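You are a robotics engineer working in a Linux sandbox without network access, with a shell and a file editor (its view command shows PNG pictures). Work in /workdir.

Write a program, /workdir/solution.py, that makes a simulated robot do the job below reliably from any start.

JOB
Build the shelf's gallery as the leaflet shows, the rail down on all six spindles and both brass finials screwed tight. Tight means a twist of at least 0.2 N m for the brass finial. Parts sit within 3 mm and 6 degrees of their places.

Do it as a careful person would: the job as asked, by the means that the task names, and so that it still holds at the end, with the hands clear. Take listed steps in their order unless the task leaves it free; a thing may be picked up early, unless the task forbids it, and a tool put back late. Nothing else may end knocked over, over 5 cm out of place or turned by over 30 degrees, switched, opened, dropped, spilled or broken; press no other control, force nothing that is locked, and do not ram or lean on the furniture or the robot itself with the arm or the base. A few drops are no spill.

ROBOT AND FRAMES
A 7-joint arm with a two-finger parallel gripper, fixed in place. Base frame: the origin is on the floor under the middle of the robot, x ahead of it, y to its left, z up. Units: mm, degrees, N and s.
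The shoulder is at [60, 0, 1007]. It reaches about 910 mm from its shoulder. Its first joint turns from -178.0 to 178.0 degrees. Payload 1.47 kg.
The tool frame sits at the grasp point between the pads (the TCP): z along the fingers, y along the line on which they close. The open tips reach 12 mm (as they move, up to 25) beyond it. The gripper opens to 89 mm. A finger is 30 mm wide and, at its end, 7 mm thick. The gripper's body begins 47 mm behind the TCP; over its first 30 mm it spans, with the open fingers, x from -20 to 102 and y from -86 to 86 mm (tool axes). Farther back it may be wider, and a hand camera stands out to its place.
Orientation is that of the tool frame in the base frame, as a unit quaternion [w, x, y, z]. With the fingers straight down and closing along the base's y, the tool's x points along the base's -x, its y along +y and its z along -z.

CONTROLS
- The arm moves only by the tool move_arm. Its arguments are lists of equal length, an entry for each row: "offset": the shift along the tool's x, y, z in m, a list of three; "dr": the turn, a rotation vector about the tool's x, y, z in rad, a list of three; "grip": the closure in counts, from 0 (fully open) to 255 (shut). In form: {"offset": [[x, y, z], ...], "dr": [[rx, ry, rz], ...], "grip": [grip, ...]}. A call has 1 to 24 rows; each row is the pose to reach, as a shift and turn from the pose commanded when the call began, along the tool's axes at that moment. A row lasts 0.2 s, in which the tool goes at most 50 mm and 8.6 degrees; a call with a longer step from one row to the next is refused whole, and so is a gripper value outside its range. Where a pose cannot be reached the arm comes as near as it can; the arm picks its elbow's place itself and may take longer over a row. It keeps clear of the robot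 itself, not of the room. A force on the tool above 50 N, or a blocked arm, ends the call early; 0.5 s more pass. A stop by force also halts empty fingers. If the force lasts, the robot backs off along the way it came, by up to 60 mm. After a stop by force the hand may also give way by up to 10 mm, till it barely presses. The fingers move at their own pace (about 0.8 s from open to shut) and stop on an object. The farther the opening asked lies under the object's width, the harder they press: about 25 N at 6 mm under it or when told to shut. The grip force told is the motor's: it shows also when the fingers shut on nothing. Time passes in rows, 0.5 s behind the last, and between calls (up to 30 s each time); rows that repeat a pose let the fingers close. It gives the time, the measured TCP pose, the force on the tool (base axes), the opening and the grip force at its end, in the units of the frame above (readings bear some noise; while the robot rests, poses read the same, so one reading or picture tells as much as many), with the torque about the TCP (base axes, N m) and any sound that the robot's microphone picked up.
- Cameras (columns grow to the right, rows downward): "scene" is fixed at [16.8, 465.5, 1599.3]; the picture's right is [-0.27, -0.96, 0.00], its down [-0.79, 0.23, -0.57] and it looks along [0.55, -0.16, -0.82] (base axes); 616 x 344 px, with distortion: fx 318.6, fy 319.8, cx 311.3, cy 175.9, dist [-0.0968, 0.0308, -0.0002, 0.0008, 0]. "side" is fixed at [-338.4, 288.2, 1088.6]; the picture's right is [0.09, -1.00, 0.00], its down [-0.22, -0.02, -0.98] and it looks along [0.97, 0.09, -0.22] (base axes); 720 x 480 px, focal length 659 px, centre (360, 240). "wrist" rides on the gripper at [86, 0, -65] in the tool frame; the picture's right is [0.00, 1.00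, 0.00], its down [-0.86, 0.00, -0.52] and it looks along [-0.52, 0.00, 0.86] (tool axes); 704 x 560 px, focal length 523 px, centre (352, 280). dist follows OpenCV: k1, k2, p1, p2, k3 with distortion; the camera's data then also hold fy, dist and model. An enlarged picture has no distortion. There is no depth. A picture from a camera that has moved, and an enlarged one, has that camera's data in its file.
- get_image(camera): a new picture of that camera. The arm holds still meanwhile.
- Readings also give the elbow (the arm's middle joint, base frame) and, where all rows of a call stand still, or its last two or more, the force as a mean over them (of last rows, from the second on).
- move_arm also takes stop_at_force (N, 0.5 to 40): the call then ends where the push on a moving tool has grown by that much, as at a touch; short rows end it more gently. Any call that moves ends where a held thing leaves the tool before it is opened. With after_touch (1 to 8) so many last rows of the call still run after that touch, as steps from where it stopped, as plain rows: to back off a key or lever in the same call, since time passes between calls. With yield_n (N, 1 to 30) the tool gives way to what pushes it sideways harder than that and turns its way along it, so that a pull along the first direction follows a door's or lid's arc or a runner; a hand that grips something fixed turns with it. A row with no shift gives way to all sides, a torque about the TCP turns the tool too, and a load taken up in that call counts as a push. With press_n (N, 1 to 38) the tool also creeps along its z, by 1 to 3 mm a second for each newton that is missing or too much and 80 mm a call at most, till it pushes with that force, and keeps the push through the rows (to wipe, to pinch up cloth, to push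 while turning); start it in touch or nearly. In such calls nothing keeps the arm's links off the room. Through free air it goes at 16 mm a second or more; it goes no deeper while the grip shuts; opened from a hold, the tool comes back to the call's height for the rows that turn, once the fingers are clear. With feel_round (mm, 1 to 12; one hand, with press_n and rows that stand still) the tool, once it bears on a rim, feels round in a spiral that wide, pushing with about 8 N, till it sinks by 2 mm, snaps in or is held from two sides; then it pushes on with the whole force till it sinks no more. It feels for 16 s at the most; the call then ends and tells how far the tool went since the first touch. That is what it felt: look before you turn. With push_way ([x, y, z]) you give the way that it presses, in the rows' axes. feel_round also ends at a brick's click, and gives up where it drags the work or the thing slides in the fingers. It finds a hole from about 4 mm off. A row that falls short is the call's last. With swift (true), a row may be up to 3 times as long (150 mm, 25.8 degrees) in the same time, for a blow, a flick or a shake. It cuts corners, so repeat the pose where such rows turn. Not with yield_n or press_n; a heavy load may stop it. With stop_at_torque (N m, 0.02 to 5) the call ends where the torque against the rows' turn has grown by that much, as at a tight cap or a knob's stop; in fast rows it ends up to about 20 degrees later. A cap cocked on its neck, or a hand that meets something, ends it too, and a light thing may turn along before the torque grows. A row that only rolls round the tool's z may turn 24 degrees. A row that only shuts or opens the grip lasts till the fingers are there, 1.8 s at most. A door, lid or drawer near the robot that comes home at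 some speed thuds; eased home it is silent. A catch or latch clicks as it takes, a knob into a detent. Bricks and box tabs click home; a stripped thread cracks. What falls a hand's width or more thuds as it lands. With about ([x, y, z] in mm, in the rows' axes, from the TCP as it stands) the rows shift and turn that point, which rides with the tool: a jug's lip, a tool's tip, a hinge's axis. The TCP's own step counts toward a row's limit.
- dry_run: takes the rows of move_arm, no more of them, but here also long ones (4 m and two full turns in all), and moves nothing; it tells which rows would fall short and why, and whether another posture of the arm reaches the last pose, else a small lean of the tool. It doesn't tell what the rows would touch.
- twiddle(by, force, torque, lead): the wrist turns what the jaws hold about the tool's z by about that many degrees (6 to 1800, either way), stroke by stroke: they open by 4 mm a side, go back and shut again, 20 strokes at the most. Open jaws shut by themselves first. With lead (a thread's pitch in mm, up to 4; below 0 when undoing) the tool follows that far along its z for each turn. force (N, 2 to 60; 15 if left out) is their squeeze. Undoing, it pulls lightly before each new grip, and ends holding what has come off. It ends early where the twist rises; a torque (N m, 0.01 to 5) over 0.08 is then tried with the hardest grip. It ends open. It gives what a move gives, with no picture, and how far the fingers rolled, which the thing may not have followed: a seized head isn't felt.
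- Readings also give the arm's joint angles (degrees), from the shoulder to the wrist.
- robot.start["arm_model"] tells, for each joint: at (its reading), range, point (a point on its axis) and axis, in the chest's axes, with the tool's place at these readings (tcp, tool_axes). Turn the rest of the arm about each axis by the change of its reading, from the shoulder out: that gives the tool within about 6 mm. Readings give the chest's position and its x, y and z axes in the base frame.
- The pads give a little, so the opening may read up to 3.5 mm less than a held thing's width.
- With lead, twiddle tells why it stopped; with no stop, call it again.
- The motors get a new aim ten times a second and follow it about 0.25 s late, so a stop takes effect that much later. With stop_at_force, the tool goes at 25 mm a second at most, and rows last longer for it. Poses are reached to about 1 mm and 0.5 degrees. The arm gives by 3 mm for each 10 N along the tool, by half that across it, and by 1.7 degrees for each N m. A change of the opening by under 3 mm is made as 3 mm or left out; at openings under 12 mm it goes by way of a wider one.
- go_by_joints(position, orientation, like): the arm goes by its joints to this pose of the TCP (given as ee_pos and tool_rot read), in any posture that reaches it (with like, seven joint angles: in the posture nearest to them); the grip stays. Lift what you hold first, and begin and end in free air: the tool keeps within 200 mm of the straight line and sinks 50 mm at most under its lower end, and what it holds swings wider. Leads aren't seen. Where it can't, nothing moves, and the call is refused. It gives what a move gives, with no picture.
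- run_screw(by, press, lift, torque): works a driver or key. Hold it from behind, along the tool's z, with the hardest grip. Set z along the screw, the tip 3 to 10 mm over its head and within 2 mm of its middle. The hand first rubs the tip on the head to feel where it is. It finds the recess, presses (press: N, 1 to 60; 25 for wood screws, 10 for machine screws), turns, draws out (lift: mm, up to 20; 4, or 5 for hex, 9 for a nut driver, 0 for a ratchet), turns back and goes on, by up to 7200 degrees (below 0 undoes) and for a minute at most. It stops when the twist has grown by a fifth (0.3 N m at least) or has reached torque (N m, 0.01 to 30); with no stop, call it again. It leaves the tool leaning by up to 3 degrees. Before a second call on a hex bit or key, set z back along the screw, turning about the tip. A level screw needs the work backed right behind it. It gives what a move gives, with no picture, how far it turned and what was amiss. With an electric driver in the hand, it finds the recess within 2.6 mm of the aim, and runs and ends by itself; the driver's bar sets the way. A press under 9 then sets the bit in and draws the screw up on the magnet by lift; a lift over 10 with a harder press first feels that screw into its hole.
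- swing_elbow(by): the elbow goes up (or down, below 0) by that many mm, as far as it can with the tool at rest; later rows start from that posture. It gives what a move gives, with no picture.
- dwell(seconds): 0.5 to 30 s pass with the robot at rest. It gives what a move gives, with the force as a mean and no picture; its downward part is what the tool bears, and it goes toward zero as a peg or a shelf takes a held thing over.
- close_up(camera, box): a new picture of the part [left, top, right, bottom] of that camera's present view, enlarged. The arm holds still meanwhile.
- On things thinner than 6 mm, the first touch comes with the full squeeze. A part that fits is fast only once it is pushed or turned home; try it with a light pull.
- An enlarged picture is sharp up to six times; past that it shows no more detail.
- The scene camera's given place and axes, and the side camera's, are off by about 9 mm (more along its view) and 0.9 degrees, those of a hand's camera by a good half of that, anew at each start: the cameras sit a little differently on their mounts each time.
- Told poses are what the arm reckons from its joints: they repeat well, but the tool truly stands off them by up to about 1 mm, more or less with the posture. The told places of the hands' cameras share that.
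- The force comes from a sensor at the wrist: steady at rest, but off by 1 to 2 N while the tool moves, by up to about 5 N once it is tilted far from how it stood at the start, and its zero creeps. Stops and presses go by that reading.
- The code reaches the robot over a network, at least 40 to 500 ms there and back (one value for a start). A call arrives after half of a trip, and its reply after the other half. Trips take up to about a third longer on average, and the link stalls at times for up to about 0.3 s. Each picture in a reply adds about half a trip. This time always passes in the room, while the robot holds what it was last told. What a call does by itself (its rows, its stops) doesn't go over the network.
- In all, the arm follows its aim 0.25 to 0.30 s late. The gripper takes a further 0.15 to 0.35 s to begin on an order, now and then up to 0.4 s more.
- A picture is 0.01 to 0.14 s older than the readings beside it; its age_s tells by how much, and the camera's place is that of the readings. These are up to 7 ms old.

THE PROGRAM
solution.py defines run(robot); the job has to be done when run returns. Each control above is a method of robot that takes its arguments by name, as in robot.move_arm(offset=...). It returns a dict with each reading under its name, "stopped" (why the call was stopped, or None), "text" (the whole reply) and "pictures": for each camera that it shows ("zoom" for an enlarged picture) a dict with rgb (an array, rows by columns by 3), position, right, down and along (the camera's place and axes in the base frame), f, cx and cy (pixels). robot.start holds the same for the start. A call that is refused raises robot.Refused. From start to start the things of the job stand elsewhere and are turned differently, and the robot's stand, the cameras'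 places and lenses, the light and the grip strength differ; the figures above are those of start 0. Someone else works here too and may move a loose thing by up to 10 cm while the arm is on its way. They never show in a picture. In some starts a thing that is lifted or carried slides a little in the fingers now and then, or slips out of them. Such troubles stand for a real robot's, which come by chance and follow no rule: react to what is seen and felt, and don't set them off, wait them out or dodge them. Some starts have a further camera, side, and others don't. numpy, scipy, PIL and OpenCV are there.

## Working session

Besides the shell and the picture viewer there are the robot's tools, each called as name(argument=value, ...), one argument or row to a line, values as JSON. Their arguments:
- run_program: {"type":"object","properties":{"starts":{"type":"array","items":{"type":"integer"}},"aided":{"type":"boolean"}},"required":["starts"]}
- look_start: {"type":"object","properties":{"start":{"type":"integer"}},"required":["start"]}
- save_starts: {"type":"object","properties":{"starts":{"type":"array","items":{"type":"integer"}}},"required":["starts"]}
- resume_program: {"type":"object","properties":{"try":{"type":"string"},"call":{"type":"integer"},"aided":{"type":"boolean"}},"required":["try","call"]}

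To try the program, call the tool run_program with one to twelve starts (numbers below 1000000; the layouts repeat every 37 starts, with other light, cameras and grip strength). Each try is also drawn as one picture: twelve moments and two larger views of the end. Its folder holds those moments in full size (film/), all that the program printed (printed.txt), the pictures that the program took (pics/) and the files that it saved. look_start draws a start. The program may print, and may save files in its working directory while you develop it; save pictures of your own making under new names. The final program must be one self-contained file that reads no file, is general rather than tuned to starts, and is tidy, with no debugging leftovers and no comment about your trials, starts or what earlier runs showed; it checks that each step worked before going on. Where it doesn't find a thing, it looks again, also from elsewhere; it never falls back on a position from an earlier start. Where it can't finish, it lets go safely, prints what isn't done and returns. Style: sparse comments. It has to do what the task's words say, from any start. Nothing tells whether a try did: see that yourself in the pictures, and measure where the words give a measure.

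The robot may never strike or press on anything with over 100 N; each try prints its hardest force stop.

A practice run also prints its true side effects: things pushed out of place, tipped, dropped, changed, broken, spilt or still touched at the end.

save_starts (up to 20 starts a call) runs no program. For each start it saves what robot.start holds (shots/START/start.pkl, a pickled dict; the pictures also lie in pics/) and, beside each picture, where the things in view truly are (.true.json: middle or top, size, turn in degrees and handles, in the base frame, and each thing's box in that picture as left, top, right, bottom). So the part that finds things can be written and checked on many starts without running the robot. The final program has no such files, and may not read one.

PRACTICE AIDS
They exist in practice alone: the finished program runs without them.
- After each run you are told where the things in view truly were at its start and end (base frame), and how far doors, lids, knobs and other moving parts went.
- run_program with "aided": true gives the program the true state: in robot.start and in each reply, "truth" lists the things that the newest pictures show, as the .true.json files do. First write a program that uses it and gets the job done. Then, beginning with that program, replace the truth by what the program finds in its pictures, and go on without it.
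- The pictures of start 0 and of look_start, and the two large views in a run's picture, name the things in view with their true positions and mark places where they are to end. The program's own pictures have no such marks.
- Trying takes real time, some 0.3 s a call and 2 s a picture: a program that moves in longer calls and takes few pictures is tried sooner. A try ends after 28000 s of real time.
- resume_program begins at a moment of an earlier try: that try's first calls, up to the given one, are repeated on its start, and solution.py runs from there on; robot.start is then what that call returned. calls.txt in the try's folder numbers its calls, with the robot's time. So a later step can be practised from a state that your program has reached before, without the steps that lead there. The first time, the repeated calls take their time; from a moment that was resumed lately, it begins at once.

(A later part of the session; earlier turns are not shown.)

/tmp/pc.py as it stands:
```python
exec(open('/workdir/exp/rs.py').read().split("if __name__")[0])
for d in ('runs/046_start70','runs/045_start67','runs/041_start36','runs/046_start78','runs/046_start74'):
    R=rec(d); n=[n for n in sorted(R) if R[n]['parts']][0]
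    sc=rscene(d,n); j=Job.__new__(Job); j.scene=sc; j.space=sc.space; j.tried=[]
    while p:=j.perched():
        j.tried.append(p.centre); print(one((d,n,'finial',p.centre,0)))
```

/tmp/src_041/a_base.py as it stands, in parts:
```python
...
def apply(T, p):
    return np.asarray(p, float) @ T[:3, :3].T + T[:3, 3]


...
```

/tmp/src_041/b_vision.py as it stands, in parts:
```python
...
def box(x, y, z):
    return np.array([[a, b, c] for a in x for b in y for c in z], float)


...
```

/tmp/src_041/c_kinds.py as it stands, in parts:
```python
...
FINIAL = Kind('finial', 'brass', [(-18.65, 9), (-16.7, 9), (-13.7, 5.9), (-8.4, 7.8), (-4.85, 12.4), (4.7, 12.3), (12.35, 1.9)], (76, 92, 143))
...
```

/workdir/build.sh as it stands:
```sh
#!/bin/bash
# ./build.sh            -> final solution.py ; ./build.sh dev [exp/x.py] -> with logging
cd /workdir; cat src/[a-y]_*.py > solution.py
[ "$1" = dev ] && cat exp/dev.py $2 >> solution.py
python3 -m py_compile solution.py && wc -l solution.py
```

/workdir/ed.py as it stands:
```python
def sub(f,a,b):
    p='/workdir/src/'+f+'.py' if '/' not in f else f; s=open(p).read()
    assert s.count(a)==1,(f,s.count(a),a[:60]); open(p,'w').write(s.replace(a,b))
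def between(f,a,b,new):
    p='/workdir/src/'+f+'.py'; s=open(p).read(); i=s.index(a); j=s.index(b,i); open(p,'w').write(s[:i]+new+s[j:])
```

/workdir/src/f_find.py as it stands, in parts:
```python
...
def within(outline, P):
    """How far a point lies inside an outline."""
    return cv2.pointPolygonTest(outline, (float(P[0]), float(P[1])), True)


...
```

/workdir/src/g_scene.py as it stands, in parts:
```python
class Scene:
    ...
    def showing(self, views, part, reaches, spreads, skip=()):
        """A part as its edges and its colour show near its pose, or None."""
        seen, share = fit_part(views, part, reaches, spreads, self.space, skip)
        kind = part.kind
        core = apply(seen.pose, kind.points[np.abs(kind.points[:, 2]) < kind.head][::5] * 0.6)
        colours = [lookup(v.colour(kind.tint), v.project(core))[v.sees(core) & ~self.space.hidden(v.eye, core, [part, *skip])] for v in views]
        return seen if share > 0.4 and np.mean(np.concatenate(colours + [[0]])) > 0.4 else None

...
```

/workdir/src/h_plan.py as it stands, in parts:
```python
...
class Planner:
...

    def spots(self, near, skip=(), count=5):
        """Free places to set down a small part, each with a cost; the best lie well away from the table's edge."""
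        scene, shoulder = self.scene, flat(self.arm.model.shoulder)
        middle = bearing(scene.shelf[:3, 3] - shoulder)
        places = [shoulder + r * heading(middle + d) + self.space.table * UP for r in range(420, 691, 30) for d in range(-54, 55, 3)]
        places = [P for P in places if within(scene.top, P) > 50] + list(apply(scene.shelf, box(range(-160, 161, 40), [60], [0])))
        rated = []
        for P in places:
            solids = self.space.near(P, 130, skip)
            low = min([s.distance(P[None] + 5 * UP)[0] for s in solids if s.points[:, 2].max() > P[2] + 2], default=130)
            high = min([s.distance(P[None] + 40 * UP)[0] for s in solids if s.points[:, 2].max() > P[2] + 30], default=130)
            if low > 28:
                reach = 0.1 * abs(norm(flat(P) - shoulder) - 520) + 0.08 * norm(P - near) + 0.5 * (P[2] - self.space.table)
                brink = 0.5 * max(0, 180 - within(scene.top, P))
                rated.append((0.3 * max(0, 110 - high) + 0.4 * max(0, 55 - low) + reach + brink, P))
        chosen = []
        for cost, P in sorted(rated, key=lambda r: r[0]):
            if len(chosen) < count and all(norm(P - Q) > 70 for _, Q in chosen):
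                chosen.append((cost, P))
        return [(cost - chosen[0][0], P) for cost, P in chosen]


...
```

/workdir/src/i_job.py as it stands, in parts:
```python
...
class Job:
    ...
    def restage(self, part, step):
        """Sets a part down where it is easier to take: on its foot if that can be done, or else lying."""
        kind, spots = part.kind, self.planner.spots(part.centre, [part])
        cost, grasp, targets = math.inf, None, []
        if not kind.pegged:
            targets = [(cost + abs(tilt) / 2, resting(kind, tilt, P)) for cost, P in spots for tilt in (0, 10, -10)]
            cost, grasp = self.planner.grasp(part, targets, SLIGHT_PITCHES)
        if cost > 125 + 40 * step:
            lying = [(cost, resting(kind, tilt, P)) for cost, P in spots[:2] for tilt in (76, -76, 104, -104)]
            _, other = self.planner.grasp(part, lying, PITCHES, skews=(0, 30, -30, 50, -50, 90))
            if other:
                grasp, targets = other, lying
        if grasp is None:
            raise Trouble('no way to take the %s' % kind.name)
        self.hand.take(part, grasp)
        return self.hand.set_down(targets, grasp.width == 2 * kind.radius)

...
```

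```bash
cd /workdir && PYTHONPATH=. python3 - <<'E'
from ed import *
sub('h_plan','''    def spots(self, near, skip=(), count=5):''','''    def spots(self, near, skip=(), on_shelf=True, count=5):''')
sub('h_plan','''        places = [P for P in places if within(scene.top, P) > 50] + list(apply(scene.shelf, box(range(-160, 161, 40), [60], [0])))
''','''        places = [P for P in places if within(scene.top, P) > 50]
        if on_shelf:
            places += list(apply(scene.shelf, box(range(-160, 161, 40), [60], [0])))
''')
sub('i_job','''        kind, spots = part.kind, self.planner.spots(part.centre, [part])
''','''        kind = part.kind
        spots = self.planner.spots(part.centre, [part], on_shelf=self.scene.railed or kind is not FINIAL)
''')
E
python3 /tmp/pc.py; ./build.sh dev
```

```text
70 fin  93 e 67 s0 > c 18 tilt 10 edge181 z20 far377 lean26 5s
67 fin  90 e146 s0 > c  4 tilt104 edge183 z13 far 80 lean 1 2s
36 fin  90 e116 s0 > c 14 tilt104 edge155 z13 far129 lean 1 2s
2263 solution.py
```

run_program(
  starts=[70,76,67,73,81,82,83,84,85,87,88,89],
  aided=true,
)

```text
start 70: the program ran to its end; ended at 2308 s after 909 calls; force stops 0; side effects: none; picture: runs/047_start70/film.png
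truly, at the start (base frame, mm): pine shelf board middle [535.0, 313.0, 791.0], turned -59.0 degrees; white gallery spindle middle [199.0, 485.0, 787.0], turned -46.0 degrees; green gallery spindle middle [248.0, 435.0, 787.0], turned -46.0 degrees; white gallery spindle middle [242.0, 527.0, 787.0], turned -46.0 degrees; gallery post middle [403.0, 553.0, 768.0], turned 39.0 degrees; white gallery spindle middle [632.0, -6.0, 787.0], turned -49.0 degrees; green gallery spindle middle [679.0, -58.0, 787.0], turned -49.0 degrees; white gallery spindle middle [677.0, 34.0, 787.0], turned -49.0 degrees; gallery post middle [770.0, 130.0, 768.0], turned -27.0 degrees; gallery rail middle [389.0, 174.0, 763.0], turned -43.0 degrees; brass finial middle [134.0, 464.0, 754.0], turned -136.0 degrees; brass finial middle [631.0, -65.0, 761.0], turned -73.0 degrees; rail board middle [389.0, 174.0, 748.0], turned -43.0 degrees; shelf leaflet middle [678.0, 525.0, 873.0], turned -51.0 degrees; baluster board middle [697.0, 4.0, 749.0], turned -49.0 degrees; spindle board middle [263.0, 499.0, 749.0], turned -46.0 degrees
truly, at the end (base frame, mm): pine shelf board middle [513.0, 335.0, 791.0], turned -62.0 degrees; white gallery spindle middle [470.0, 341.0, 790.0], turned -94.0 degrees; green gallery spindle middle [447.0, 388.0, 790.0], turned -63.0 degrees; white gallery spindle middle [423.0, 434.0, 790.0], turned -63.0 degrees; gallery post middle [399.0, 480.0, 790.0], turned 20.0 degrees; white gallery spindle middle [495.0, 296.0, 790.0], turned -20.0 degrees; green gallery spindle middle [519.0, 249.0, 790.0], turned -19.0 degrees; white gallery spindle middle [543.0, 203.0, 790.0], turned -50.0 degrees; gallery post middle [567.0, 156.0, 790.0], turned -29.0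 degrees; gallery rail middle [482.0, 319.0, 825.0], turned -63.0 degrees; brass finial middle [398.0, 480.0, 847.0], turned -36.0 degrees; brass finial middle [567.0, 157.0, 847.0], turned -63.0 degrees; baluster board middle [697.0, 4.0, 749.0], turned -49.0 degrees; rail board middle [389.0, 174.0, 748.0], turned -43.0 degrees; shelf leaflet middle [678.0, 525.0, 873.0], turned -51.0 degrees
looking again: the finial has moved
looking again: the arm was stopped: fell short
looking again: no clear way for the arm
looking again: the finial does not catch its thread
looking again: the shelf is not where it was
looking again: the shelf is not where it was
looking again: the finial is not tight
not done: finial 2 is not tight

start 76: the program ran to its end; ended at 1250 s after 456 calls; force stops 0; side effects: none; picture: runs/047_start76/film.png
truly, at the start (base frame, mm): pine shelf board middle [404.0, 399.0, 791.0], turned -44.0 degrees; white gallery spindle middle [14.0, 576.0, 787.0], turned -50.0 degrees; green gallery spindle middle [59.0, 522.0, 787.0], turned -50.0 degrees; white gallery spindle middle [60.0, 614.0, 787.0], turned -50.0 degrees; gallery post middle [244.0, 662.0, 768.0], turned -75.0 degrees; white gallery spindle middle [574.0, 154.0, 787.0], turned -77.0 degrees; green gallery spindle middle [589.0, 86.0, 787.0], turned -77.0 degrees; white gallery spindle middle [632.0, 168.0, 787.0], turned -77.0 degrees; gallery post middle [727.0, 168.0, 777.0], turned 115.0 degrees; gallery rail middle [286.0, 346.0, 763.0], turned 137.0 degrees; brass finial middle [163.0, 693.0, 752.0], turned 62.0 degrees; brass finial middle [412.0, 87.0, 752.0], turned 35.0 degrees; rail board middle [299.0, 316.0, 748.0], turned -46.0 degrees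; shelf leaflet middle [564.0, 597.0, 873.0], turned -43.0 degrees; baluster board middle [635.0, 132.0, 749.0], turned -77.0 degrees
truly, at the end (base frame, mm): pine shelf board middle [404.0, 398.0, 791.0], turned -44.0 degrees; white gallery spindle middle [360.0, 392.0, 790.0], turned -93.0 degrees; green gallery spindle middle [323.0, 427.0, 790.0], turned -75.0 degrees; white gallery spindle middle [285.0, 464.0, 790.0], turned -62.0 degrees; gallery post middle [248.0, 500.0, 790.0], turned -98.0 degrees; white gallery spindle middle [473.0, 283.0, 790.0], turned -77.0 degrees; green gallery spindle middle [435.0, 319.0, 790.0], turned -47.0 degrees; white gallery spindle middle [397.0, 355.0, 790.0], turned -47.0 degrees; gallery post middle [510.0, 247.0, 790.0], turned 145.0 degrees; gallery rail middle [379.0, 373.0, 825.0], turned 136.0 degrees; brass finial middle [248.0, 499.0, 847.0], turned 85.0 degrees; brass finial middle [510.0, 247.0, 847.0], turned 16.0 degrees; baluster board middle [635.0, 132.0, 749.0], turned -77.0 degrees; rail board middle [299.0, 316.0, 748.0], turned -46.0 degrees; shelf leaflet middle [564.0, 597.0, 873.0], turned -43.0 degrees
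looking again: no way to set it down
the gallery is built

start 67: the program ran to its end; ended at 1177 s after 403 calls; force stops 0; side effects: none; picture: runs/047_start67/film.png
truly, at the start (base frame, mm): pine shelf board middle [416.0, 435.0, 791.0], turned -37.0 degrees; white gallery spindle middle [101.0, 624.0, 787.0], turned -47.0 degrees; green gallery spindle middle [149.0, 573.0, 787.0], turned -47.0 degrees; white gallery spindle middle [145.0, 665.0, 787.0], turned -47.0 degrees; gallery post middle [-5.0, 548.0, 768.0], turned -45.0 degrees; white gallery spindle middle [527.0, 137.0, 787.0], turned -41.0 degrees; green gallery spindle middle [580.0, 91.0, 787.0], turned -41.0 degrees; white gallery spindle middle [567.0, 182.0, 787.0], turned -41.0 degrees; gallery post middle [756.0, 178.0, 768.0], turned 23.0 degrees; gallery rail middle [277.0, 309.0, 763.0], turned -41.0 degrees; brass finial middle [62.0, 674.0, 754.0], turned 122.0 degrees; brass finial middle [606.0, 64.0, 761.0], turned 74.0 degrees; spindle board middle [165.0, 636.0, 749.0], turned -47.0 degrees; rail board middle [277.0, 309.0, 748.0], turned -41.0 degrees
truly, at the end (base frame, mm): pine shelf board middle [415.0, 430.0, 791.0], turned -37.0 degrees; white gallery spindle middle [374.0, 418.0, 790.0], turned -83.0 degrees; green gallery spindle middle [332.0, 450.0, 790.0], turned -71.0 degrees; white gallery spindle middle [291.0, 481.0, 790.0], turned -68.0 degrees; gallery post middle [250.0, 512.0, 790.0], turned -67.0 degrees; white gallery spindle middle [416.0, 387.0, 790.0], turned -3.0 degrees; green gallery spindle middle [457.0, 355.0, 790.0], turned -17.0 degrees; white gallery spindle middle [498.0, 324.0, 790.0], turned -33.0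 degrees; gallery post middle [539.0, 292.0, 790.0], turned 47.0 degrees; gallery rail middle [395.0, 403.0, 825.0], turned -37.0 degrees; brass finial middle [249.0, 513.0, 847.0], turned 15.0 degrees; brass finial middle [539.0, 292.0, 847.0], turned 96.0 degrees; spindle board middle [165.0, 636.0, 749.0], turned -47.0 degrees; rail board middle [277.0, 309.0, 748.0], turned -41.0 degrees; shelf leaflet middle [567.0, 660.0, 873.0], turned -35.0 degrees
the gallery is built

start 73: the program ran to its end; ended at 1385 s after 546 calls; force stops 0; side effects: none; picture: runs/047_start73/film.png
truly, at the start (base frame, mm): pine shelf board middle [474.0, 403.0, 791.0], turned -45.0 degrees; white gallery spindle middle [162.0, 594.0, 787.0], turned -45.0 degrees; green gallery spindle middle [212.0, 545.0, 787.0], turned -45.0 degrees; white gallery spindle middle [205.0, 636.0, 787.0], turned -45.0 degrees; gallery post middle [268.0, 641.0, 777.0], turned 68.0 degrees; white gallery spindle middle [615.0, 142.0, 787.0], turned -45.0 degrees; green gallery spindle middle [665.0, 92.0, 787.0], turned -45.0 degrees; white gallery spindle middle [658.0, 184.0, 787.0], turned -45.0 degrees; gallery post middle [779.0, 132.0, 768.0], turned 88.0 degrees; gallery rail middle [369.0, 208.0, 746.0], turned 138.0 degrees; brass finial middle [156.0, 541.0, 761.0], turned 35.0 degrees; brass finial middle [775.0, 195.0, 761.0], turned -21.0 degrees; rail board middle [368.0, 297.0, 748.0], turned -45.0 degrees
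truly, at the end (base frame, mm): pine shelf board middle [472.0, 403.0, 791.0], turned -45.0 degrees; white gallery spindle middle [355.0, 470.0, 790.0], turned -45.0 degrees; green gallery spindle middle [392.0, 433.0, 790.0], turned -60.0 degrees; white gallery spindle middle [429.0, 396.0, 790.0], turned -75.0 degrees; gallery post middle [318.0, 507.0, 790.0], turned 52.0 degrees; white gallery spindle middle [466.0, 360.0, 790.0], turned -15.0 degrees; green gallery spindle middle [502.0, 323.0, 790.0], turned -15.0 degrees; white gallery spindle middle [539.0, 286.0, 790.0], turned -45.0 degrees; gallery post middle [576.0, 250.0, 790.0], turned 97.0 degrees; gallery rail middle [447.0, 378.0, 825.0], turned 135.0 degrees; brass finial middle [319.0, 506.0, 847.0], turned 173.0 degrees; brass finial middle [576.0, 249.0, 847.0], turned -69.0 degrees; spindle board middle [226.0, 608.0, 749.0], turned -45.0 degrees; rail board middle [368.0, 297.0, 748.0], turned -45.0 degrees; shelf leaflet middle [678.0, 608.0, 873.0], turned -45.0 degrees
looking again: it slipped out of the fingers
the gallery is built

start 81: the program ran to its end; ended at 1335 s after 499 calls; force stops 0; side effects: none; picture: runs/047_start81/film.png
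truly, at the start (base frame, mm): pine shelf board middle [463.0, 323.0, 791.0], turned 150.0 degrees; white gallery spindle middle [127.0, 488.0, 787.0], turned -45.0 degrees; green gallery spindle middle [177.0, 438.0, 787.0], turned -45.0 degrees; white gallery spindle middle [170.0, 530.0, 787.0], turned -45.0 degrees; gallery post middle [216.0, 647.0, 768.0], turned -44.0 degrees; white gallery spindle middle [538.0, 2.0, 787.0], turned -52.0 degrees; green gallery spindle middle [582.0, -53.0, 787.0], turned -52.0 degrees; white gallery spindle middle [586.0, 39.0, 787.0], turned -52.0 degrees; gallery post middle [714.0, 25.0, 777.0], turned 21.0 degrees; gallery rail middle [262.0, 259.0, 763.0], turned 133.0 degrees; brass finial middle [163.0, 653.0, 752.0], turned -58.0 degrees; brass finial middle [656.0, -63.0, 754.0], turned -57.0 degrees; spindle board middle [191.0, 502.0, 749.0], turned -45.0 degrees
truly, at the end (base frame, mm): pine shelf board middle [457.0, 325.0, 791.0], turned 150.0 degrees; white gallery spindle middle [452.0, 368.0, 790.0], turned -64.0 degrees; green gallery spindle middle [407.0, 394.0, 790.0], turned -75.0 degrees; white gallery spindle middle [362.0, 420.0, 790.0], turned -90.0 degrees; gallery post middle [317.0, 446.0, 790.0], turned -52.0 degrees; white gallery spindle middle [588.0, 290.0, 790.0], turned -22.0 degrees; green gallery spindle middle [542.0, 316.0, 790.0], turned -21.0 degrees; white gallery spindle middle [497.0, 342.0, 790.0], turned -21.0 degrees; gallery post middle [632.0, 264.0, 790.0], turned 52.0 degrees; gallery rail middle [475.0, 355.0, 825.0], turned 150.0 degrees; brass finial middle [317.0, 446.0, 847.0], turned 21.0 degrees; brass finial middle [632.0, 264.0, 847.0], turned 21.0 degrees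; baluster board middle [603.0, 8.0, 749.0], turned -52.0 degrees; rail board middle [331.0, 204.0, 748.0], turned -43.0 degrees; shelf leaflet middle [593.0, 534.0, 873.0], turned -44.0 degrees
looking again: the white spindle does not stand in its place
looking again: the white spindle does not stand in its place
looking again: the white spindle does not stand in its place
looking again: the white spindle does not stand in its place
the gallery is built

start 82: the program ran to its end; ended at 1130 s after 434 calls; force stops 0; side effects: none; picture: runs/047_start82/film.png
truly, at the start (base frame, mm): pine shelf board middle [519.0, 454.0, 791.0], turned -48.0 degrees; white gallery spindle middle [198.0, 629.0, 787.0], turned -45.0 degrees; green gallery spindle middle [247.0, 580.0, 787.0], turned -45.0 degrees; white gallery spindle middle [240.0, 672.0, 787.0], turned -45.0 degrees; gallery post middle [117.0, 598.0, 751.0], turned 135.0 degrees; white gallery spindle middle [630.0, 162.0, 787.0], turned -64.0 degrees; green gallery spindle middle [660.0, 99.0, 787.0], turned -64.0 degrees; white gallery spindle middle [684.0, 188.0, 787.0], turned -64.0 degrees; gallery post middle [787.0, 123.0, 777.0], turned -163.0 degrees; gallery rail middle [384.0, 319.0, 763.0], turned -49.0 degrees; brass finial middle [196.0, 709.0, 752.0], turned -134.0 degrees; brass finial middle [615.0, 246.0, 752.0], turned -105.0 degrees; rail board middle [384.0, 319.0, 748.0], turned -49.0 degrees; baluster board middle [694.0, 155.0, 749.0], turned -64.0 degrees; spindle board middle [261.0, 644.0, 749.0], turned -45.0 degrees
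truly, at the end (base frame, mm): pine shelf board middle [516.0, 453.0, 791.0], turned -48.0 degrees; white gallery spindle middle [473.0, 449.0, 790.0], turned -78.0 degrees; green gallery spindle middle [437.0, 488.0, 790.0], turned -62.0 degrees; white gallery spindle middle [402.0, 526.0, 790.0], turned -64.0 degrees; gallery post middle [367.0, 565.0, 790.0], turned -85.0 degrees; white gallery spindle middle [578.0, 334.0, 790.0], turned -67.0 degrees; green gallery spindle middle [543.0, 373.0, 790.0], turned -37.0 degrees; white gallery spindle middle [508.0, 411.0, 790.0], turned -35.0 degrees; gallery post middle [613.0, 295.0, 790.0], turned -150.0 degrees; gallery rail middle [491.0, 430.0, 825.0], turned -48.0 degrees; brass finial middle [368.0, 564.0, 847.0], turned 54.0 degrees; brass finial middle [613.0, 295.0, 847.0], turned 127.0 degrees; baluster board middle [694.0, 155.0, 749.0], turned -64.0 degrees; rail board middle [384.0, 319.0, 748.0], turned -49.0 degrees; shelf leaflet middle [802.0, 552.0, 873.0], turned -43.0 degrees
looking again: it slipped out of the fingers
the gallery is built

start 83: the program ran to its end; ended at 1302 s after 533 calls; force stops 0; side effects: none; picture: runs/047_start83/film.png
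truly, at the start (base frame, mm): pine shelf board middle [456.0, 241.0, 791.0], turned -43.0 degrees; white gallery spindle middle [171.0, 519.0, 787.0], turned -68.0 degrees; green gallery spindle middle [197.0, 455.0, 787.0], turned -68.0 degrees; white gallery spindle middle [227.0, 542.0, 787.0], turned -68.0 degrees; gallery post middle [174.0, 341.0, 768.0], turned 123.0 degrees; white gallery spindle middle [613.0, -17.0, 787.0], turned -37.0 degrees; green gallery spindle middle [669.0, -60.0, 787.0], turned -37.0 degrees; white gallery spindle middle [649.0, 31.0, 787.0], turned -37.0 degrees; gallery post middle [747.0, 68.0, 777.0], turned 114.0 degrees; gallery rail middle [340.0, 144.0, 763.0], turned -44.0 degrees; brass finial middle [110.0, 492.0, 752.0], turned -180.0 degrees; brass finial middle [541.0, -38.0, 752.0], turned 44.0 degrees; spindle board middle [235.0, 508.0, 749.0], turned -68.0 degrees; rail board middle [340.0, 144.0, 748.0], turned -44.0 degrees
truly, at the end (base frame, mm): pine shelf board middle [452.0, 231.0, 791.0], turned -48.0 degrees; white gallery spindle middle [408.0, 227.0, 790.0], turned -114.0 degrees; green gallery spindle middle [374.0, 265.0, 790.0], turned -98.0 degrees; white gallery spindle middle [339.0, 304.0, 790.0], turned 56.0 degrees; gallery post middle [303.0, 342.0, 790.0], turned -177.0 degrees; white gallery spindle middle [572.0, 115.0, 770.0], turned -32.0 degrees; green gallery spindle middle [479.0, 150.0, 790.0], turned 176.0 degrees; white gallery spindle middle [444.0, 188.0, 790.0], turned -6.0 degrees; gallery post middle [548.0, 73.0, 790.0], turned 63.0 degrees; gallery rail middle [342.0, 141.0, 763.0], turned -44.0 degrees; brass finial middle [110.0, 492.0, 752.0], turned -180.0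 degrees; brass finial middle [541.0, -38.0, 752.0], turned 44.0 degrees; spindle board middle [235.0, 508.0, 749.0], turned -68.0 degrees
looking again: it slipped out of the fingers
looking again: the green spindle does not stand in its place
looking again: the fingers did not close on it
looking again: the white spindle is not where it was
looking again: it slipped out of the fingers
looking again: the fingers did not close on it
looking again: the white spindle is not where it was
not done: white spindle 7 is not in its place; the rail is not down; finial 1 is not tight; finial 2 is not tight

start 84: the program ran to its end; ended at 1186 s after 439 calls; force stops 0; side effects: none; picture: runs/047_start84/film.png
truly, at the start (base frame, mm): pine shelf board middle [409.0, 408.0, 791.0], turned -37.0 degrees; white gallery spindle middle [105.0, 651.0, 787.0], turned -36.0 degrees; green gallery spindle middle [162.0, 610.0, 787.0], turned -36.0 degrees; white gallery spindle middle [140.0, 699.0, 787.0], turned -36.0 degrees; gallery post middle [49.0, 583.0, 768.0], turned -144.0 degrees; white gallery spindle middle [576.0, 160.0, 787.0], turned -44.0 degrees; green gallery spindle middle [627.0, 111.0, 787.0], turned -44.0 degrees; white gallery spindle middle [618.0, 203.0, 787.0], turned -44.0 degrees; gallery post middle [590.0, 18.0, 768.0], turned -161.0 degrees; gallery rail middle [170.0, 348.0, 751.0], turned 129.0 degrees; brass finial middle [211.0, 617.0, 761.0], turned -98.0 degrees; brass finial middle [530.0, 39.0, 752.0], turned 23.0 degrees; rail board middle [300.0, 286.0, 748.0], turned -45.0 degrees
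truly, at the end (base frame, mm): pine shelf board middle [408.0, 404.0, 791.0], turned -37.0 degrees; white gallery spindle middle [284.0, 455.0, 790.0], turned -44.0 degrees; green gallery spindle middle [325.0, 424.0, 790.0], turned -57.0 degrees; white gallery spindle middle [367.0, 392.0, 790.0], turned -74.0 degrees; gallery post middle [243.0, 487.0, 790.0], turned -167.0 degrees; white gallery spindle middle [491.0, 298.0, 790.0], turned -36.0 degrees; green gallery spindle middle [449.0, 328.0, 790.0], turned -21.0 degrees; white gallery spindle middle [408.0, 360.0, 790.0], turned 8.0 degrees; gallery post middle [531.0, 266.0, 790.0], turned -135.0 degrees; gallery rail middle [387.0, 376.0, 825.0], turned 143.0 degrees; brass finial middle [242.0, 487.0, 847.0], turned -20.0 degrees; brass finial middle [532.0, 266.0, 847.0], turned -74.0 degrees; shelf leaflet middle [646.0, 545.0, 873.0], turned -60.0 degrees; rail board middle [299.0, 286.0, 748.0], turned -45.0 degrees; baluster board middle [640.0, 175.0, 749.0], turned -44.0 degrees
the gallery is built

start 85: the program ran to its end; ended at 1246 s after 462 calls; force stops 0; side effects: none; picture: runs/047_start85/film.png
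truly, at the start (base frame, mm): pine shelf board middle [477.0, 397.0, 791.0], turned 137.0 degrees; white gallery spindle middle [150.0, 637.0, 787.0], turned -51.0 degrees; green gallery spindle middle [194.0, 583.0, 787.0], turned -51.0 degrees; white gallery spindle middle [197.0, 675.0, 787.0], turned -51.0 degrees; gallery post middle [269.0, 662.0, 777.0], turned 121.0 degrees; white gallery spindle middle [653.0, 134.0, 787.0], turned -39.0 degrees; green gallery spindle middle [708.0, 91.0, 787.0], turned -39.0 degrees; white gallery spindle middle [691.0, 181.0, 787.0], turned -39.0 degrees; gallery post middle [771.0, 129.0, 777.0], turned 133.0 degrees; gallery rail middle [253.0, 365.0, 763.0], turned 130.0 degrees; brass finial middle [106.0, 546.0, 752.0], turned -150.0 degrees; brass finial middle [740.0, 306.0, 752.0], turned -60.0 degrees; rail board middle [353.0, 313.0, 748.0], turned -37.0 degrees; spindle board middle [215.0, 644.0, 749.0], turned -51.0 degrees
truly, at the end (base frame, mm): pine shelf board middle [475.0, 396.0, 791.0], turned 136.0 degrees; white gallery spindle middle [480.0, 439.0, 790.0], turned -86.0 degrees; green gallery spindle middle [443.0, 475.0, 790.0], turned -86.0 degrees; white gallery spindle middle [406.0, 511.0, 790.0], turned -69.0 degrees; gallery post middle [369.0, 547.0, 790.0], turned 107.0 degrees; white gallery spindle middle [518.0, 403.0, 790.0], turned -4.0 degrees; green gallery spindle middle [556.0, 367.0, 790.0], turned -20.0 degrees; white gallery spindle middle [593.0, 331.0, 790.0], turned -19.0 degrees; gallery post middle [631.0, 295.0, 790.0], turned 143.0 degrees; gallery rail middle [500.0, 421.0, 825.0], turned 136.0 degrees; brass finial middle [368.0, 547.0, 847.0], turned -113.0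 degrees; brass finial middle [631.0, 295.0, 847.0], turned -103.0 degrees; rail board middle [353.0, 313.0, 748.0], turned -37.0 degrees; baluster board middle [715.0, 155.0, 749.0], turned -39.0 degrees; shelf leaflet middle [588.0, 676.0, 873.0], turned -28.0 degrees
looking again: the arm was stopped: fell short
the gallery is built

start 87: the program ran to its end; ended at 1030 s after 388 calls; force stops 0; side effects: none; picture: runs/047_start87/film.png
truly, at the start (base frame, mm): pine shelf board middle [414.0, 420.0, 791.0], turned -46.0 degrees; white gallery spindle middle [76.0, 595.0, 787.0], turned -48.0 degrees; green gallery spindle middle [123.0, 543.0, 787.0], turned -48.0 degrees; white gallery spindle middle [121.0, 635.0, 787.0], turned -48.0 degrees; gallery post middle [240.0, 701.0, 768.0], turned -79.0 degrees; white gallery spindle middle [662.0, 219.0, 787.0], turned -35.0 degrees; green gallery spindle middle [720.0, 179.0, 787.0], turned -35.0 degrees; white gallery spindle middle [696.0, 268.0, 787.0], turned -35.0 degrees; gallery post middle [542.0, 175.0, 768.0], turned -91.0 degrees; gallery rail middle [320.0, 314.0, 763.0], turned -45.0 degrees; brass finial middle [278.0, 754.0, 752.0], turned -37.0 degrees; brass finial middle [679.0, 84.0, 752.0], turned 0.0 degrees; rail board middle [320.0, 314.0, 748.0], turned -45.0 degrees; spindle board middle [140.0, 606.0, 749.0], turned -48.0 degrees
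truly, at the end (base frame, mm): pine shelf board middle [414.0, 418.0, 791.0], turned -46.0 degrees; white gallery spindle middle [371.0, 413.0, 790.0], turned -77.0 degrees; green gallery spindle middle [335.0, 450.0, 790.0], turned -78.0 degrees; white gallery spindle middle [300.0, 488.0, 790.0], turned -64.0 degrees; gallery post middle [264.0, 525.0, 790.0], turned -99.0 degrees; white gallery spindle middle [479.0, 300.0, 790.0], turned -33.0 degrees; green gallery spindle middle [443.0, 337.0, 790.0], turned -4.0 degrees; white gallery spindle middle [407.0, 375.0, 790.0], turned -22.0 degrees; gallery post middle [515.0, 262.0, 790.0], turned -84.0 degrees; gallery rail middle [389.0, 394.0, 825.0], turned -46.0 degrees; brass finial middle [263.0, 525.0, 847.0], turned -137.0 degrees; brass finial middle [515.0, 263.0, 847.0], turned 83.0 degrees; rail board middle [320.0, 314.0, 748.0], turned -45.0 degrees; baluster board middle [722.0, 244.0, 749.0], turned -35.0 degrees; shelf leaflet middle [674.0, 626.0, 873.0], turned -43.0 degrees
the gallery is built

start 88: the program ran to its end; ended at 960 s after 363 calls; force stops 0; side effects: none; picture: runs/047_start88/film.png
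truly, at the start (base frame, mm): pine shelf board middle [562.0, 361.0, 791.0], turned -42.0 degrees; white gallery spindle middle [184.0, 553.0, 787.0], turned -68.0 degrees; green gallery spindle middle [211.0, 488.0, 787.0], turned -68.0 degrees; white gallery spindle middle [240.0, 576.0, 787.0], turned -68.0 degrees; gallery post middle [209.0, 523.0, 777.0], turned -152.0 degrees; white gallery spindle middle [648.0, -7.0, 787.0], turned -43.0 degrees; green gallery spindle middle [699.0, -54.0, 787.0], turned -43.0 degrees; white gallery spindle middle [688.0, 37.0, 787.0], turned -43.0 degrees; gallery post middle [830.0, 161.0, 768.0], turned -178.0 degrees; gallery rail middle [440.0, 239.0, 761.0], turned 120.0 degrees; brass finial middle [321.0, 669.0, 752.0], turned 29.0 degrees; brass finial middle [809.0, 14.0, 761.0], turned -178.0 degrees; rail board middle [478.0, 223.0, 748.0], turned -44.0 degrees; spindle board middle [249.0, 542.0, 749.0], turned -68.0 degrees; shelf leaflet middle [655.0, 625.0, 873.0], turned -37.0 degrees
truly, at the end (base frame, mm): pine shelf board middle [564.0, 359.0, 791.0], turned -43.0 degrees; white gallery spindle middle [522.0, 352.0, 790.0], turned -109.0 degrees; green gallery spindle middle [484.0, 387.0, 790.0], turned -94.0 degrees; white gallery spindle middle [445.0, 422.0, 790.0], turned -116.0 degrees; gallery post middle [407.0, 457.0, 790.0], turned -179.0 degrees; white gallery spindle middle [637.0, 246.0, 790.0], turned -26.0 degrees; green gallery spindle middle [598.0, 281.0, 790.0], turned -11.0 degrees; white gallery spindle middle [559.0, 316.0, 790.0], turned -11.0 degrees; gallery post middle [675.0, 211.0, 790.0], turned -162.0 degrees; gallery rail middle [541.0, 334.0, 825.0], turned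 137.0 degrees; brass finial middle [407.0, 457.0, 847.0], turned 158.0 degrees; brass finial middle [674.0, 210.0, 847.0], turned -99.0 degrees; spindle board middle [249.0, 542.0, 749.0], turned -68.0 degrees; shelf leaflet middle [655.0, 625.0, 873.0], turned -37.0 degrees; rail board middle [478.0, 223.0, 748.0], turned -44.0 degrees
the gallery is built

start 89: the program ran to its end; ended at 1130 s after 427 calls; force stops 0; side effects: none; picture: runs/047_start89/film.png
truly, at the start (base frame, mm): pine shelf board middle [503.0, 304.0, 791.0], turned -39.0 degrees; white gallery spindle middle [171.0, 468.0, 787.0], turned -47.0 degrees; green gallery spindle middle [218.0, 417.0, 787.0], turned -47.0 degrees; white gallery spindle middle [215.0, 509.0, 787.0], turned -47.0 degrees; gallery post middle [301.0, 490.0, 777.0], turned -148.0 degrees; white gallery spindle middle [637.0, 13.0, 787.0], turned -58.0 degrees; green gallery spindle middle [674.0, -47.0, 787.0], turned -58.0 degrees; white gallery spindle middle [688.0, 44.0, 787.0], turned -58.0 degrees; gallery post middle [764.0, 196.0, 768.0], turned -162.0 degrees; gallery rail middle [416.0, 179.0, 763.0], turned -40.0 degrees; brass finial middle [310.0, 633.0, 752.0], turned 127.0 degrees; brass finial middle [720.0, -7.0, 761.0], turned -89.0 degrees; spindle board middle [235.0, 480.0, 749.0], turned -47.0 degrees
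truly, at the end (base frame, mm): pine shelf board middle [501.0, 303.0, 791.0], turned -39.0 degrees; white gallery spindle middle [459.0, 293.0, 790.0], turned -86.0 degrees; green gallery spindle middle [418.0, 326.0, 790.0], turned -86.0 degrees; white gallery spindle middle [378.0, 358.0, 790.0], turned -102.0 degrees; gallery post middle [338.0, 390.0, 790.0], turned -151.0 degrees; white gallery spindle middle [580.0, 194.0, 790.0], turned -37.0 degrees; green gallery spindle middle [540.0, 227.0, 790.0], turned -38.0 degrees; white gallery spindle middle [498.0, 260.0, 790.0], turned -22.0 degrees; gallery post middle [620.0, 161.0, 790.0], turned -141.0 degrees; gallery rail middle [479.0, 276.0, 825.0], turned -39.0 degrees; brass finial middle [337.0, 391.0, 847.0], turned -90.0 degrees; brass finial middle [620.0, 161.0, 847.0], turned -127.0 degrees; spindle board middle [235.0, 480.0, 749.0], turned -47.0 degrees; shelf leaflet middle [605.0, 516.0, 873.0], turned -52.0 degrees; rail board middle [416.0, 179.0, 748.0], turned -40.0 degrees
looking again: the white spindle does not stand in its place
looking again: the white spindle does not stand in its place
looking again: the white spindle does not stand in its place
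the gallery is built
```

```bash
cd /workdir; ./lg 047_start70 > /tmp/l70; grep -n -E "^(>|!|PRINT)" /tmp/l70 | grep -v -E "put_away|survey|set_down" | cut -c1-130
```

```text
4:> handle_rail
9:> restage finial@[632.5 -68.7 760.5]/94 0
27:> seat_next
45:> seat_next
63:> seat_next
82:> seat_next
101:> seat_next
119:> seat_next
137:> seat_next
156:> seat_next
174:> handle_rail
186:> mount_rail
212:> cap_next
216:! cap_next the finial has moved
217:PRINT looking again: the finial has moved
224:> cap_next
227:> restage finial@[133.3 462.2 750.9]/144 0
247:> restage finial@[176.4 565.6 752.9]/78 1
281:> screw 0
288:> cap_next
291:> restage finial@[451.7 287.7 757.5]/168 0
312:> restage finial@[397.5 309.3 752. ]/93 1
323:! land the arm was stopped: fell short
325:! restage the arm was stopped: fell short
326:! cap_next the arm was stopped: fell short
327:PRINT looking again: the arm was stopped: fell short
344:> cap_next
347:> restage finial@[404.3 314.3 751.9]/93 0
368:> restage finial@[359.5 375.9 752.6]/76 1
377:! land no clear way for the arm
379:! restage no clear way for the arm
380:! cap_next no clear way for the arm
381:PRINT looking again: no clear way for the arm
399:> cap_next
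402:> restage finial@[371.1 618.6 752.7]/77 0
485:! cap_next the finial does not catch its thread
486:PRINT looking again: the finial does not catch its thread
503:> cap_next
518:! line_up the shelf is not where it was
519:! cap_next the shelf is not where it was
520:PRINT looking again: the shelf is not where it was
537:> cap_next
552:! line_up the shelf is not where it was
553:! cap_next the shelf is not where it was
554:PRINT looking again: the shelf is not where it was
573:> resume_screwing 0
581:> screw 0
587:> cap_next
603:> screw 7
612:! screw the finial is not tight
613:! cap_next the finial is not tight
614:PRINT looking again: the finial is not tight
616:PRINT not done: finial 2 is not tight
```

```bash
cd /workdir && sed -n '9,26p;186,223p' /tmp/l70 | cut -c1-190
```

```text
> restage finial@[632.5 -68.7 760.5]/94 0
< grasp (109.26 G(psi-36 lean58 x-6 z18 open30.8 w25))  19s
#46 2  p [646.7 -80.8 893.6] F [ 0.1 -0.4  1. ] w 31.3 
hover fit share 0.84 d [0.17 0.54 0.21] r [-0.2  -2.32  0.  ] [49]
#50 1  p [626.6 -82.4 829.8] F [2.6 1.1 4.2] w 31.3 
#51 17 {'sf': 4.0} p [634.  -80.4 775.3] F [2.9 1.3 4.3] w 31.3 
#52 2  p [633.9 -80.4 775.3] F [3.  1.3 4.4] w 24.5 
#53 6  p [634.  -80.4 801.3] F [2.7 1.1 3.7] w 24.5 
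> set_down list15 True
route [32, 149, 149, 29] turn 136
< measure_hold False share 0.77 d [ 1.45 -0.02 -1.33] r -1.3 v57 
#58 1  p [458.6 292.4 802.8] F [ 0.7 -0.9 -0.2] w 24.5 
#59 14 {'sf': 2.5} p [458.8 292.6 773.8] F [ 0.9 -1.   1.1] w 24.5 stopped in row 12: TOUCH
< land -0.91  16s
#60 2  p [458.8 292.7 773.8] F [ 1.1 -0.9  0.7] w 31.7 
#61 4  p [458.5 292.5 828.2] F [ 0.9 -0.5  0.4] w 31.7 
< set_down finial@[446.3 284.7 758.9]/10  17s
< restage finial@[446.3 284.7 758.9]/10  49s
> mount_rail
route [69, 69, 124, 115, 115] turn 39
< measure_hold False rail hold [ 0.22  0.46 17.79] pitch 0.0 
< track_shelf True share 0.98 d [-0.    0.85  0.01] r [0.   0.   0.02] [274] 
#275 1  p [507.1 295.4 877.3] F [0.  0.5 0. ] w 22.0 
#276 8 {'sf': 4} p [507.5 295.5 864.7] F [0.  0.2 0.4] w 22.0 stopped in row 8: TOUCH
rods [ 0.25  0.35 21.12  0.25 -0.95 22.  ] [True, True]
#277 5 {'sf': 15} p [507.1 295.3 881.1] F [ 0.4  0.4 -0.2] w 22.0 
< measure_hold False rail hold [ 0.23  0.5  17.81] pitch 0.0 
#279 1  p [507.9 294.4 878.3] F [-0.3  0.5 -0.3] w 22.0 
#280 8 {'sf': 4} p [508.1 294.2 864.9] F [-0.7  0.2  0.6] w 22.0 stopped in row 8: TOUCH
rods [-1.18  0.05 21.33 -1.18 -0.27 22.13] [True, True]
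#281 5 {'sf': 15} p [507.9 293.9 881.5] F [-0.1  0.5  0. ] w 22.0 
< measure_hold False rail hold [ 0.27  0.49 17.41] pitch -0.5 
#283 1  p [505.6 296.2 877.4] F [-0.1  0.4 -0.2] w 22.0 
#284 8 {'sf': 4} p [506.  296.9 865.1] F [-0.3  0.4  0.8] w 22.0 stopped in row 8: TOUCH
rods [ 2.1   0.48 21.07  2.09 -0.07 23.61] [True, True]
#285 5 {'sf': 15} p [505.6 296.8 880.7] F [0.  0.4 0. ] w 22.0 
< measure_hold False rail hold [ 0.27  0.5  17.45] pitch -0.5 
#287 1  p [505.3 294.4 878.3] F [-0.1  0.5  0. ] w 22.0 
#288 8 {'sf': 4} p [505.4 294.6 860.9] F [-0.1  0.4 -0.4] w 22.0 
#289 12 {'sf': 8} p [505.7 294.6 842.2] F [-0.6  0.   3.9] w 22.0 
#290 2  p [505.6 294.5 842.2] F [0.2 0.3 0.3] w 29.2 
#291 4  p [505.6 294.4 895.2] F [0.  0.5 0.5] w 29.2 
< track_shelf True share 0.64 d [ 5.11 -0.7   0.3 ] r [ 0.    0.   -0.03] [293, 295, 297] 4s
< audit None seated [0, 1, 2, 3, 4, 5, 6, 7] railed True capped set() 
> cap_next
< inspect finial@[451.7 287.7 758.3]/0 share 0.82 d [ 0.01  0.   -0.04] r [-0.38  0.56 -0.  ] [301, 303] 9s
< grasp (5.16 G(psi0 lean0 x0 z16 open38.8 w25))  
#304 2  p [453.5 309.  885.3] F [0.  0.2 0.3] w 38.5 
! cap_next the finial has moved
PRINT looking again: the finial has moved
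> put_away
#308 11 {'sf': 8} p [452.  287.5 885.4] F [-0.1  0.3  0.4] w 38.5 
> survey
< track_shelf True share 0.75 d [ 5.01 -0.37  0.01] r [0.   0.   0.04] [310, 312, 314] 10s
< audit None seated [0, 1, 2, 3, 4, 5, 6, 7] railed True capped set() 
< take_stock None table 739.8 rail None boards 3 leaflet True parts white spindle@[ 791.7 -261.2  784.7]/3 finial@[450.9 287.3 758.9]/166 finial@[133.  461.9 752. ]/143 white spindle@[204.  
```

```bash
cd /workdir && sed -n '288,343p;368,382p' /tmp/l70 | cut -c1-190 | grep -v -E "^(< track_shelf|< audit|standing)"
```

```text
> cap_next
< inspect finial@[451.7 287.7 757.5]/168 share 0.55 d [1.19 0.07 1.17] r [ 4.73  3.35 -0.  ] [395, 397] 5s
< grasp (inf None)  
> restage finial@[451.7 287.7 757.5]/168 0
< grasp (inf None)  
< grasp (108.10 G(psi-143 lean25 x9 z20 open38.8 w25))  6s
#398 2  p [473.1 281.2 895. ] F [0.1 0.7 0.9] w 37.4 
hover fit share 0.76 d [-0.46 -0.33  0.76] r [0.23 0.79 0.  ] [401]
#402 1  p [434.7 287.7 827.1] F [-1.   1.7 -0.7] w 37.4 
#403 17 {'sf': 4.0} p [434.5 288.1 771.4] F [-1.   1.4 -0.7] w 37.4 
#404 2  p [434.5 288.  771.3] F [-1.1  1.5 -0.4] w 24.8 
#405 6  p [434.2 287.5 797.3] F [-1.   1.9 -1.8] w 24.8 
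> set_down list8 True
route [28, 120, 119, 29] turn 129
< measure_hold False share 0.63 d [ 0.28  0.09 -3.35] r 0.1 v409 
#410 1  p [391.1 305.7 801.9] F [-1.3  1.1 -3.6] w 24.8 
#411 14 {'sf': 2.5} p [390.5 305.5 775.9] F [-1.2  1.3 -2.6] w 24.8 stopped in row 9: TOUCH
< land 2.32  12s
#412 2  p [391.3 305.2 775.8] F [-1.   1.4 -2.6] w 31.7 
#413 4  p [390.4 304.9 831.6] F [-0.8  0.7 -2.8] w 31.7 
< set_down finial@[391.9 303.8 755.2]/104  14s
< restage finial@[391.9 303.8 755.2]/104  29s
< inspect finial@[397.5 309.3 752. ]/93 share 0.67 d [-0.07 -0.04  0.03] r [ 0.15 -0.08  0.  ] [415, 417] 5s
< grasp (inf None)  
> restage finial@[397.5 309.3 752. ]/93 1
< grasp (110.06 G(psi-36 lean57 x-9 z20 open30.8 w25))  
#418 2  p [407.9 320.5 889.5] F [-0.2  0.7  0.6] w 31.7 
hover fit share 0.79 d [0.26 0.45 0.22] r [-0.44 -2.03 -0.  ] [421]
#422 1  p [391.6 319.3 825.8] F [-0.6  1.4 -4.3] w 31.7 
#423 17 {'sf': 4.0} p [390.8 320.  770. ] F [-0.7  1.4 -4.5] w 31.7 
#424 2  p [390.8 320.  770.1] F [-0.7  1.5 -4. ] w 24.8 
#425 6  p [390.8 319.4 796.7] F [-0.5  1.5 -4.7] w 24.8 
> set_down list15 True
route [26, 26, 21, 29, 29] turn 187
#427 dwell  {'seconds': 0.5} p [376.3 369.3 801.8] F [ 2.6 -1.8  5.4] w 24.8 
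! land the arm was stopped: fell short
! set_down the arm was stopped: fell short
! restage the arm was stopped: fell short
! cap_next the arm was stopped: fell short
PRINT looking again: the arm was stopped: fell short
> put_away
#428 17 {'sf': 4} p [372.8 372.  881.4] F [-0.9  1.1 -3.1] w 24.8 
route [106, 106, 29, 29] turn 32
#430 1  p [328.1 400.8 803. ] F [-1.5  2.2 -1.9] w 24.8 
#431 14 {'sf': 2.5} p [328.8 400.6 774.4] F [-1.5  2.1 -1.5] w 24.8 stopped in row 12: TOUCH
< land -0.83  5s
#432 2  p [328.8 400.6 774.5] F [-1.5  2.  -1.6] w 31.7 
#433 11 {'sf': 8} p [295.7 403.9 819.1] F [-1.1  2.1 -1.3] w 31.7 
> survey
< take_stock None table 739.8 rail None boards 3 leaflet True parts white spindle@[ 791.7 -261.2  784.7]/3 white spindle@[204.  270.3 788. ]/2 finial@[403.9 314.2 752.5]/95 20s
> survey
< take_stock None table 739.8 rail None boards 3 leaflet True parts white spindle@[ 791.7 -261.2  784.7]/3 post@[401.5 466.1 790.3]/2 finial@[403.9 314.  752.6]/94 23s
> restage finial@[359.5 375.9 752.6]/76 1
< grasp (109.03 G(psi-30 lean46 x-6 z18 open38.8 w25))  17s
#500 2  p [381.6 382.8 883.7] F [-0.8  0.5  1.1] w 38.5 
hover fit share 0.93 d [ 0.01  0.2  -0.1 ] r [-0.09 -0.6  -0.  ] [504]
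#505 1  p [359.8 367.1 824.6] F [0.8 1.8 3.5] w 38.5 
#506 17 {'sf': 4.0} p [359.9 366.9 769.8] F [0.8 1.5 3.5] w 38.5 
#507 2  p [359.9 366.9 769.9] F [1.  1.7 3.7] w 24.8 
#508 6  p [360.1 367.3 795.7] F [0.8 1.7 2.8] w 24.8 
> set_down list15 True
! land no clear way for the arm
! set_down no clear way for the arm
! restage no clear way for the arm
! cap_next no clear way for the arm
PRINT looking again: no clear way for the arm
> put_away
```

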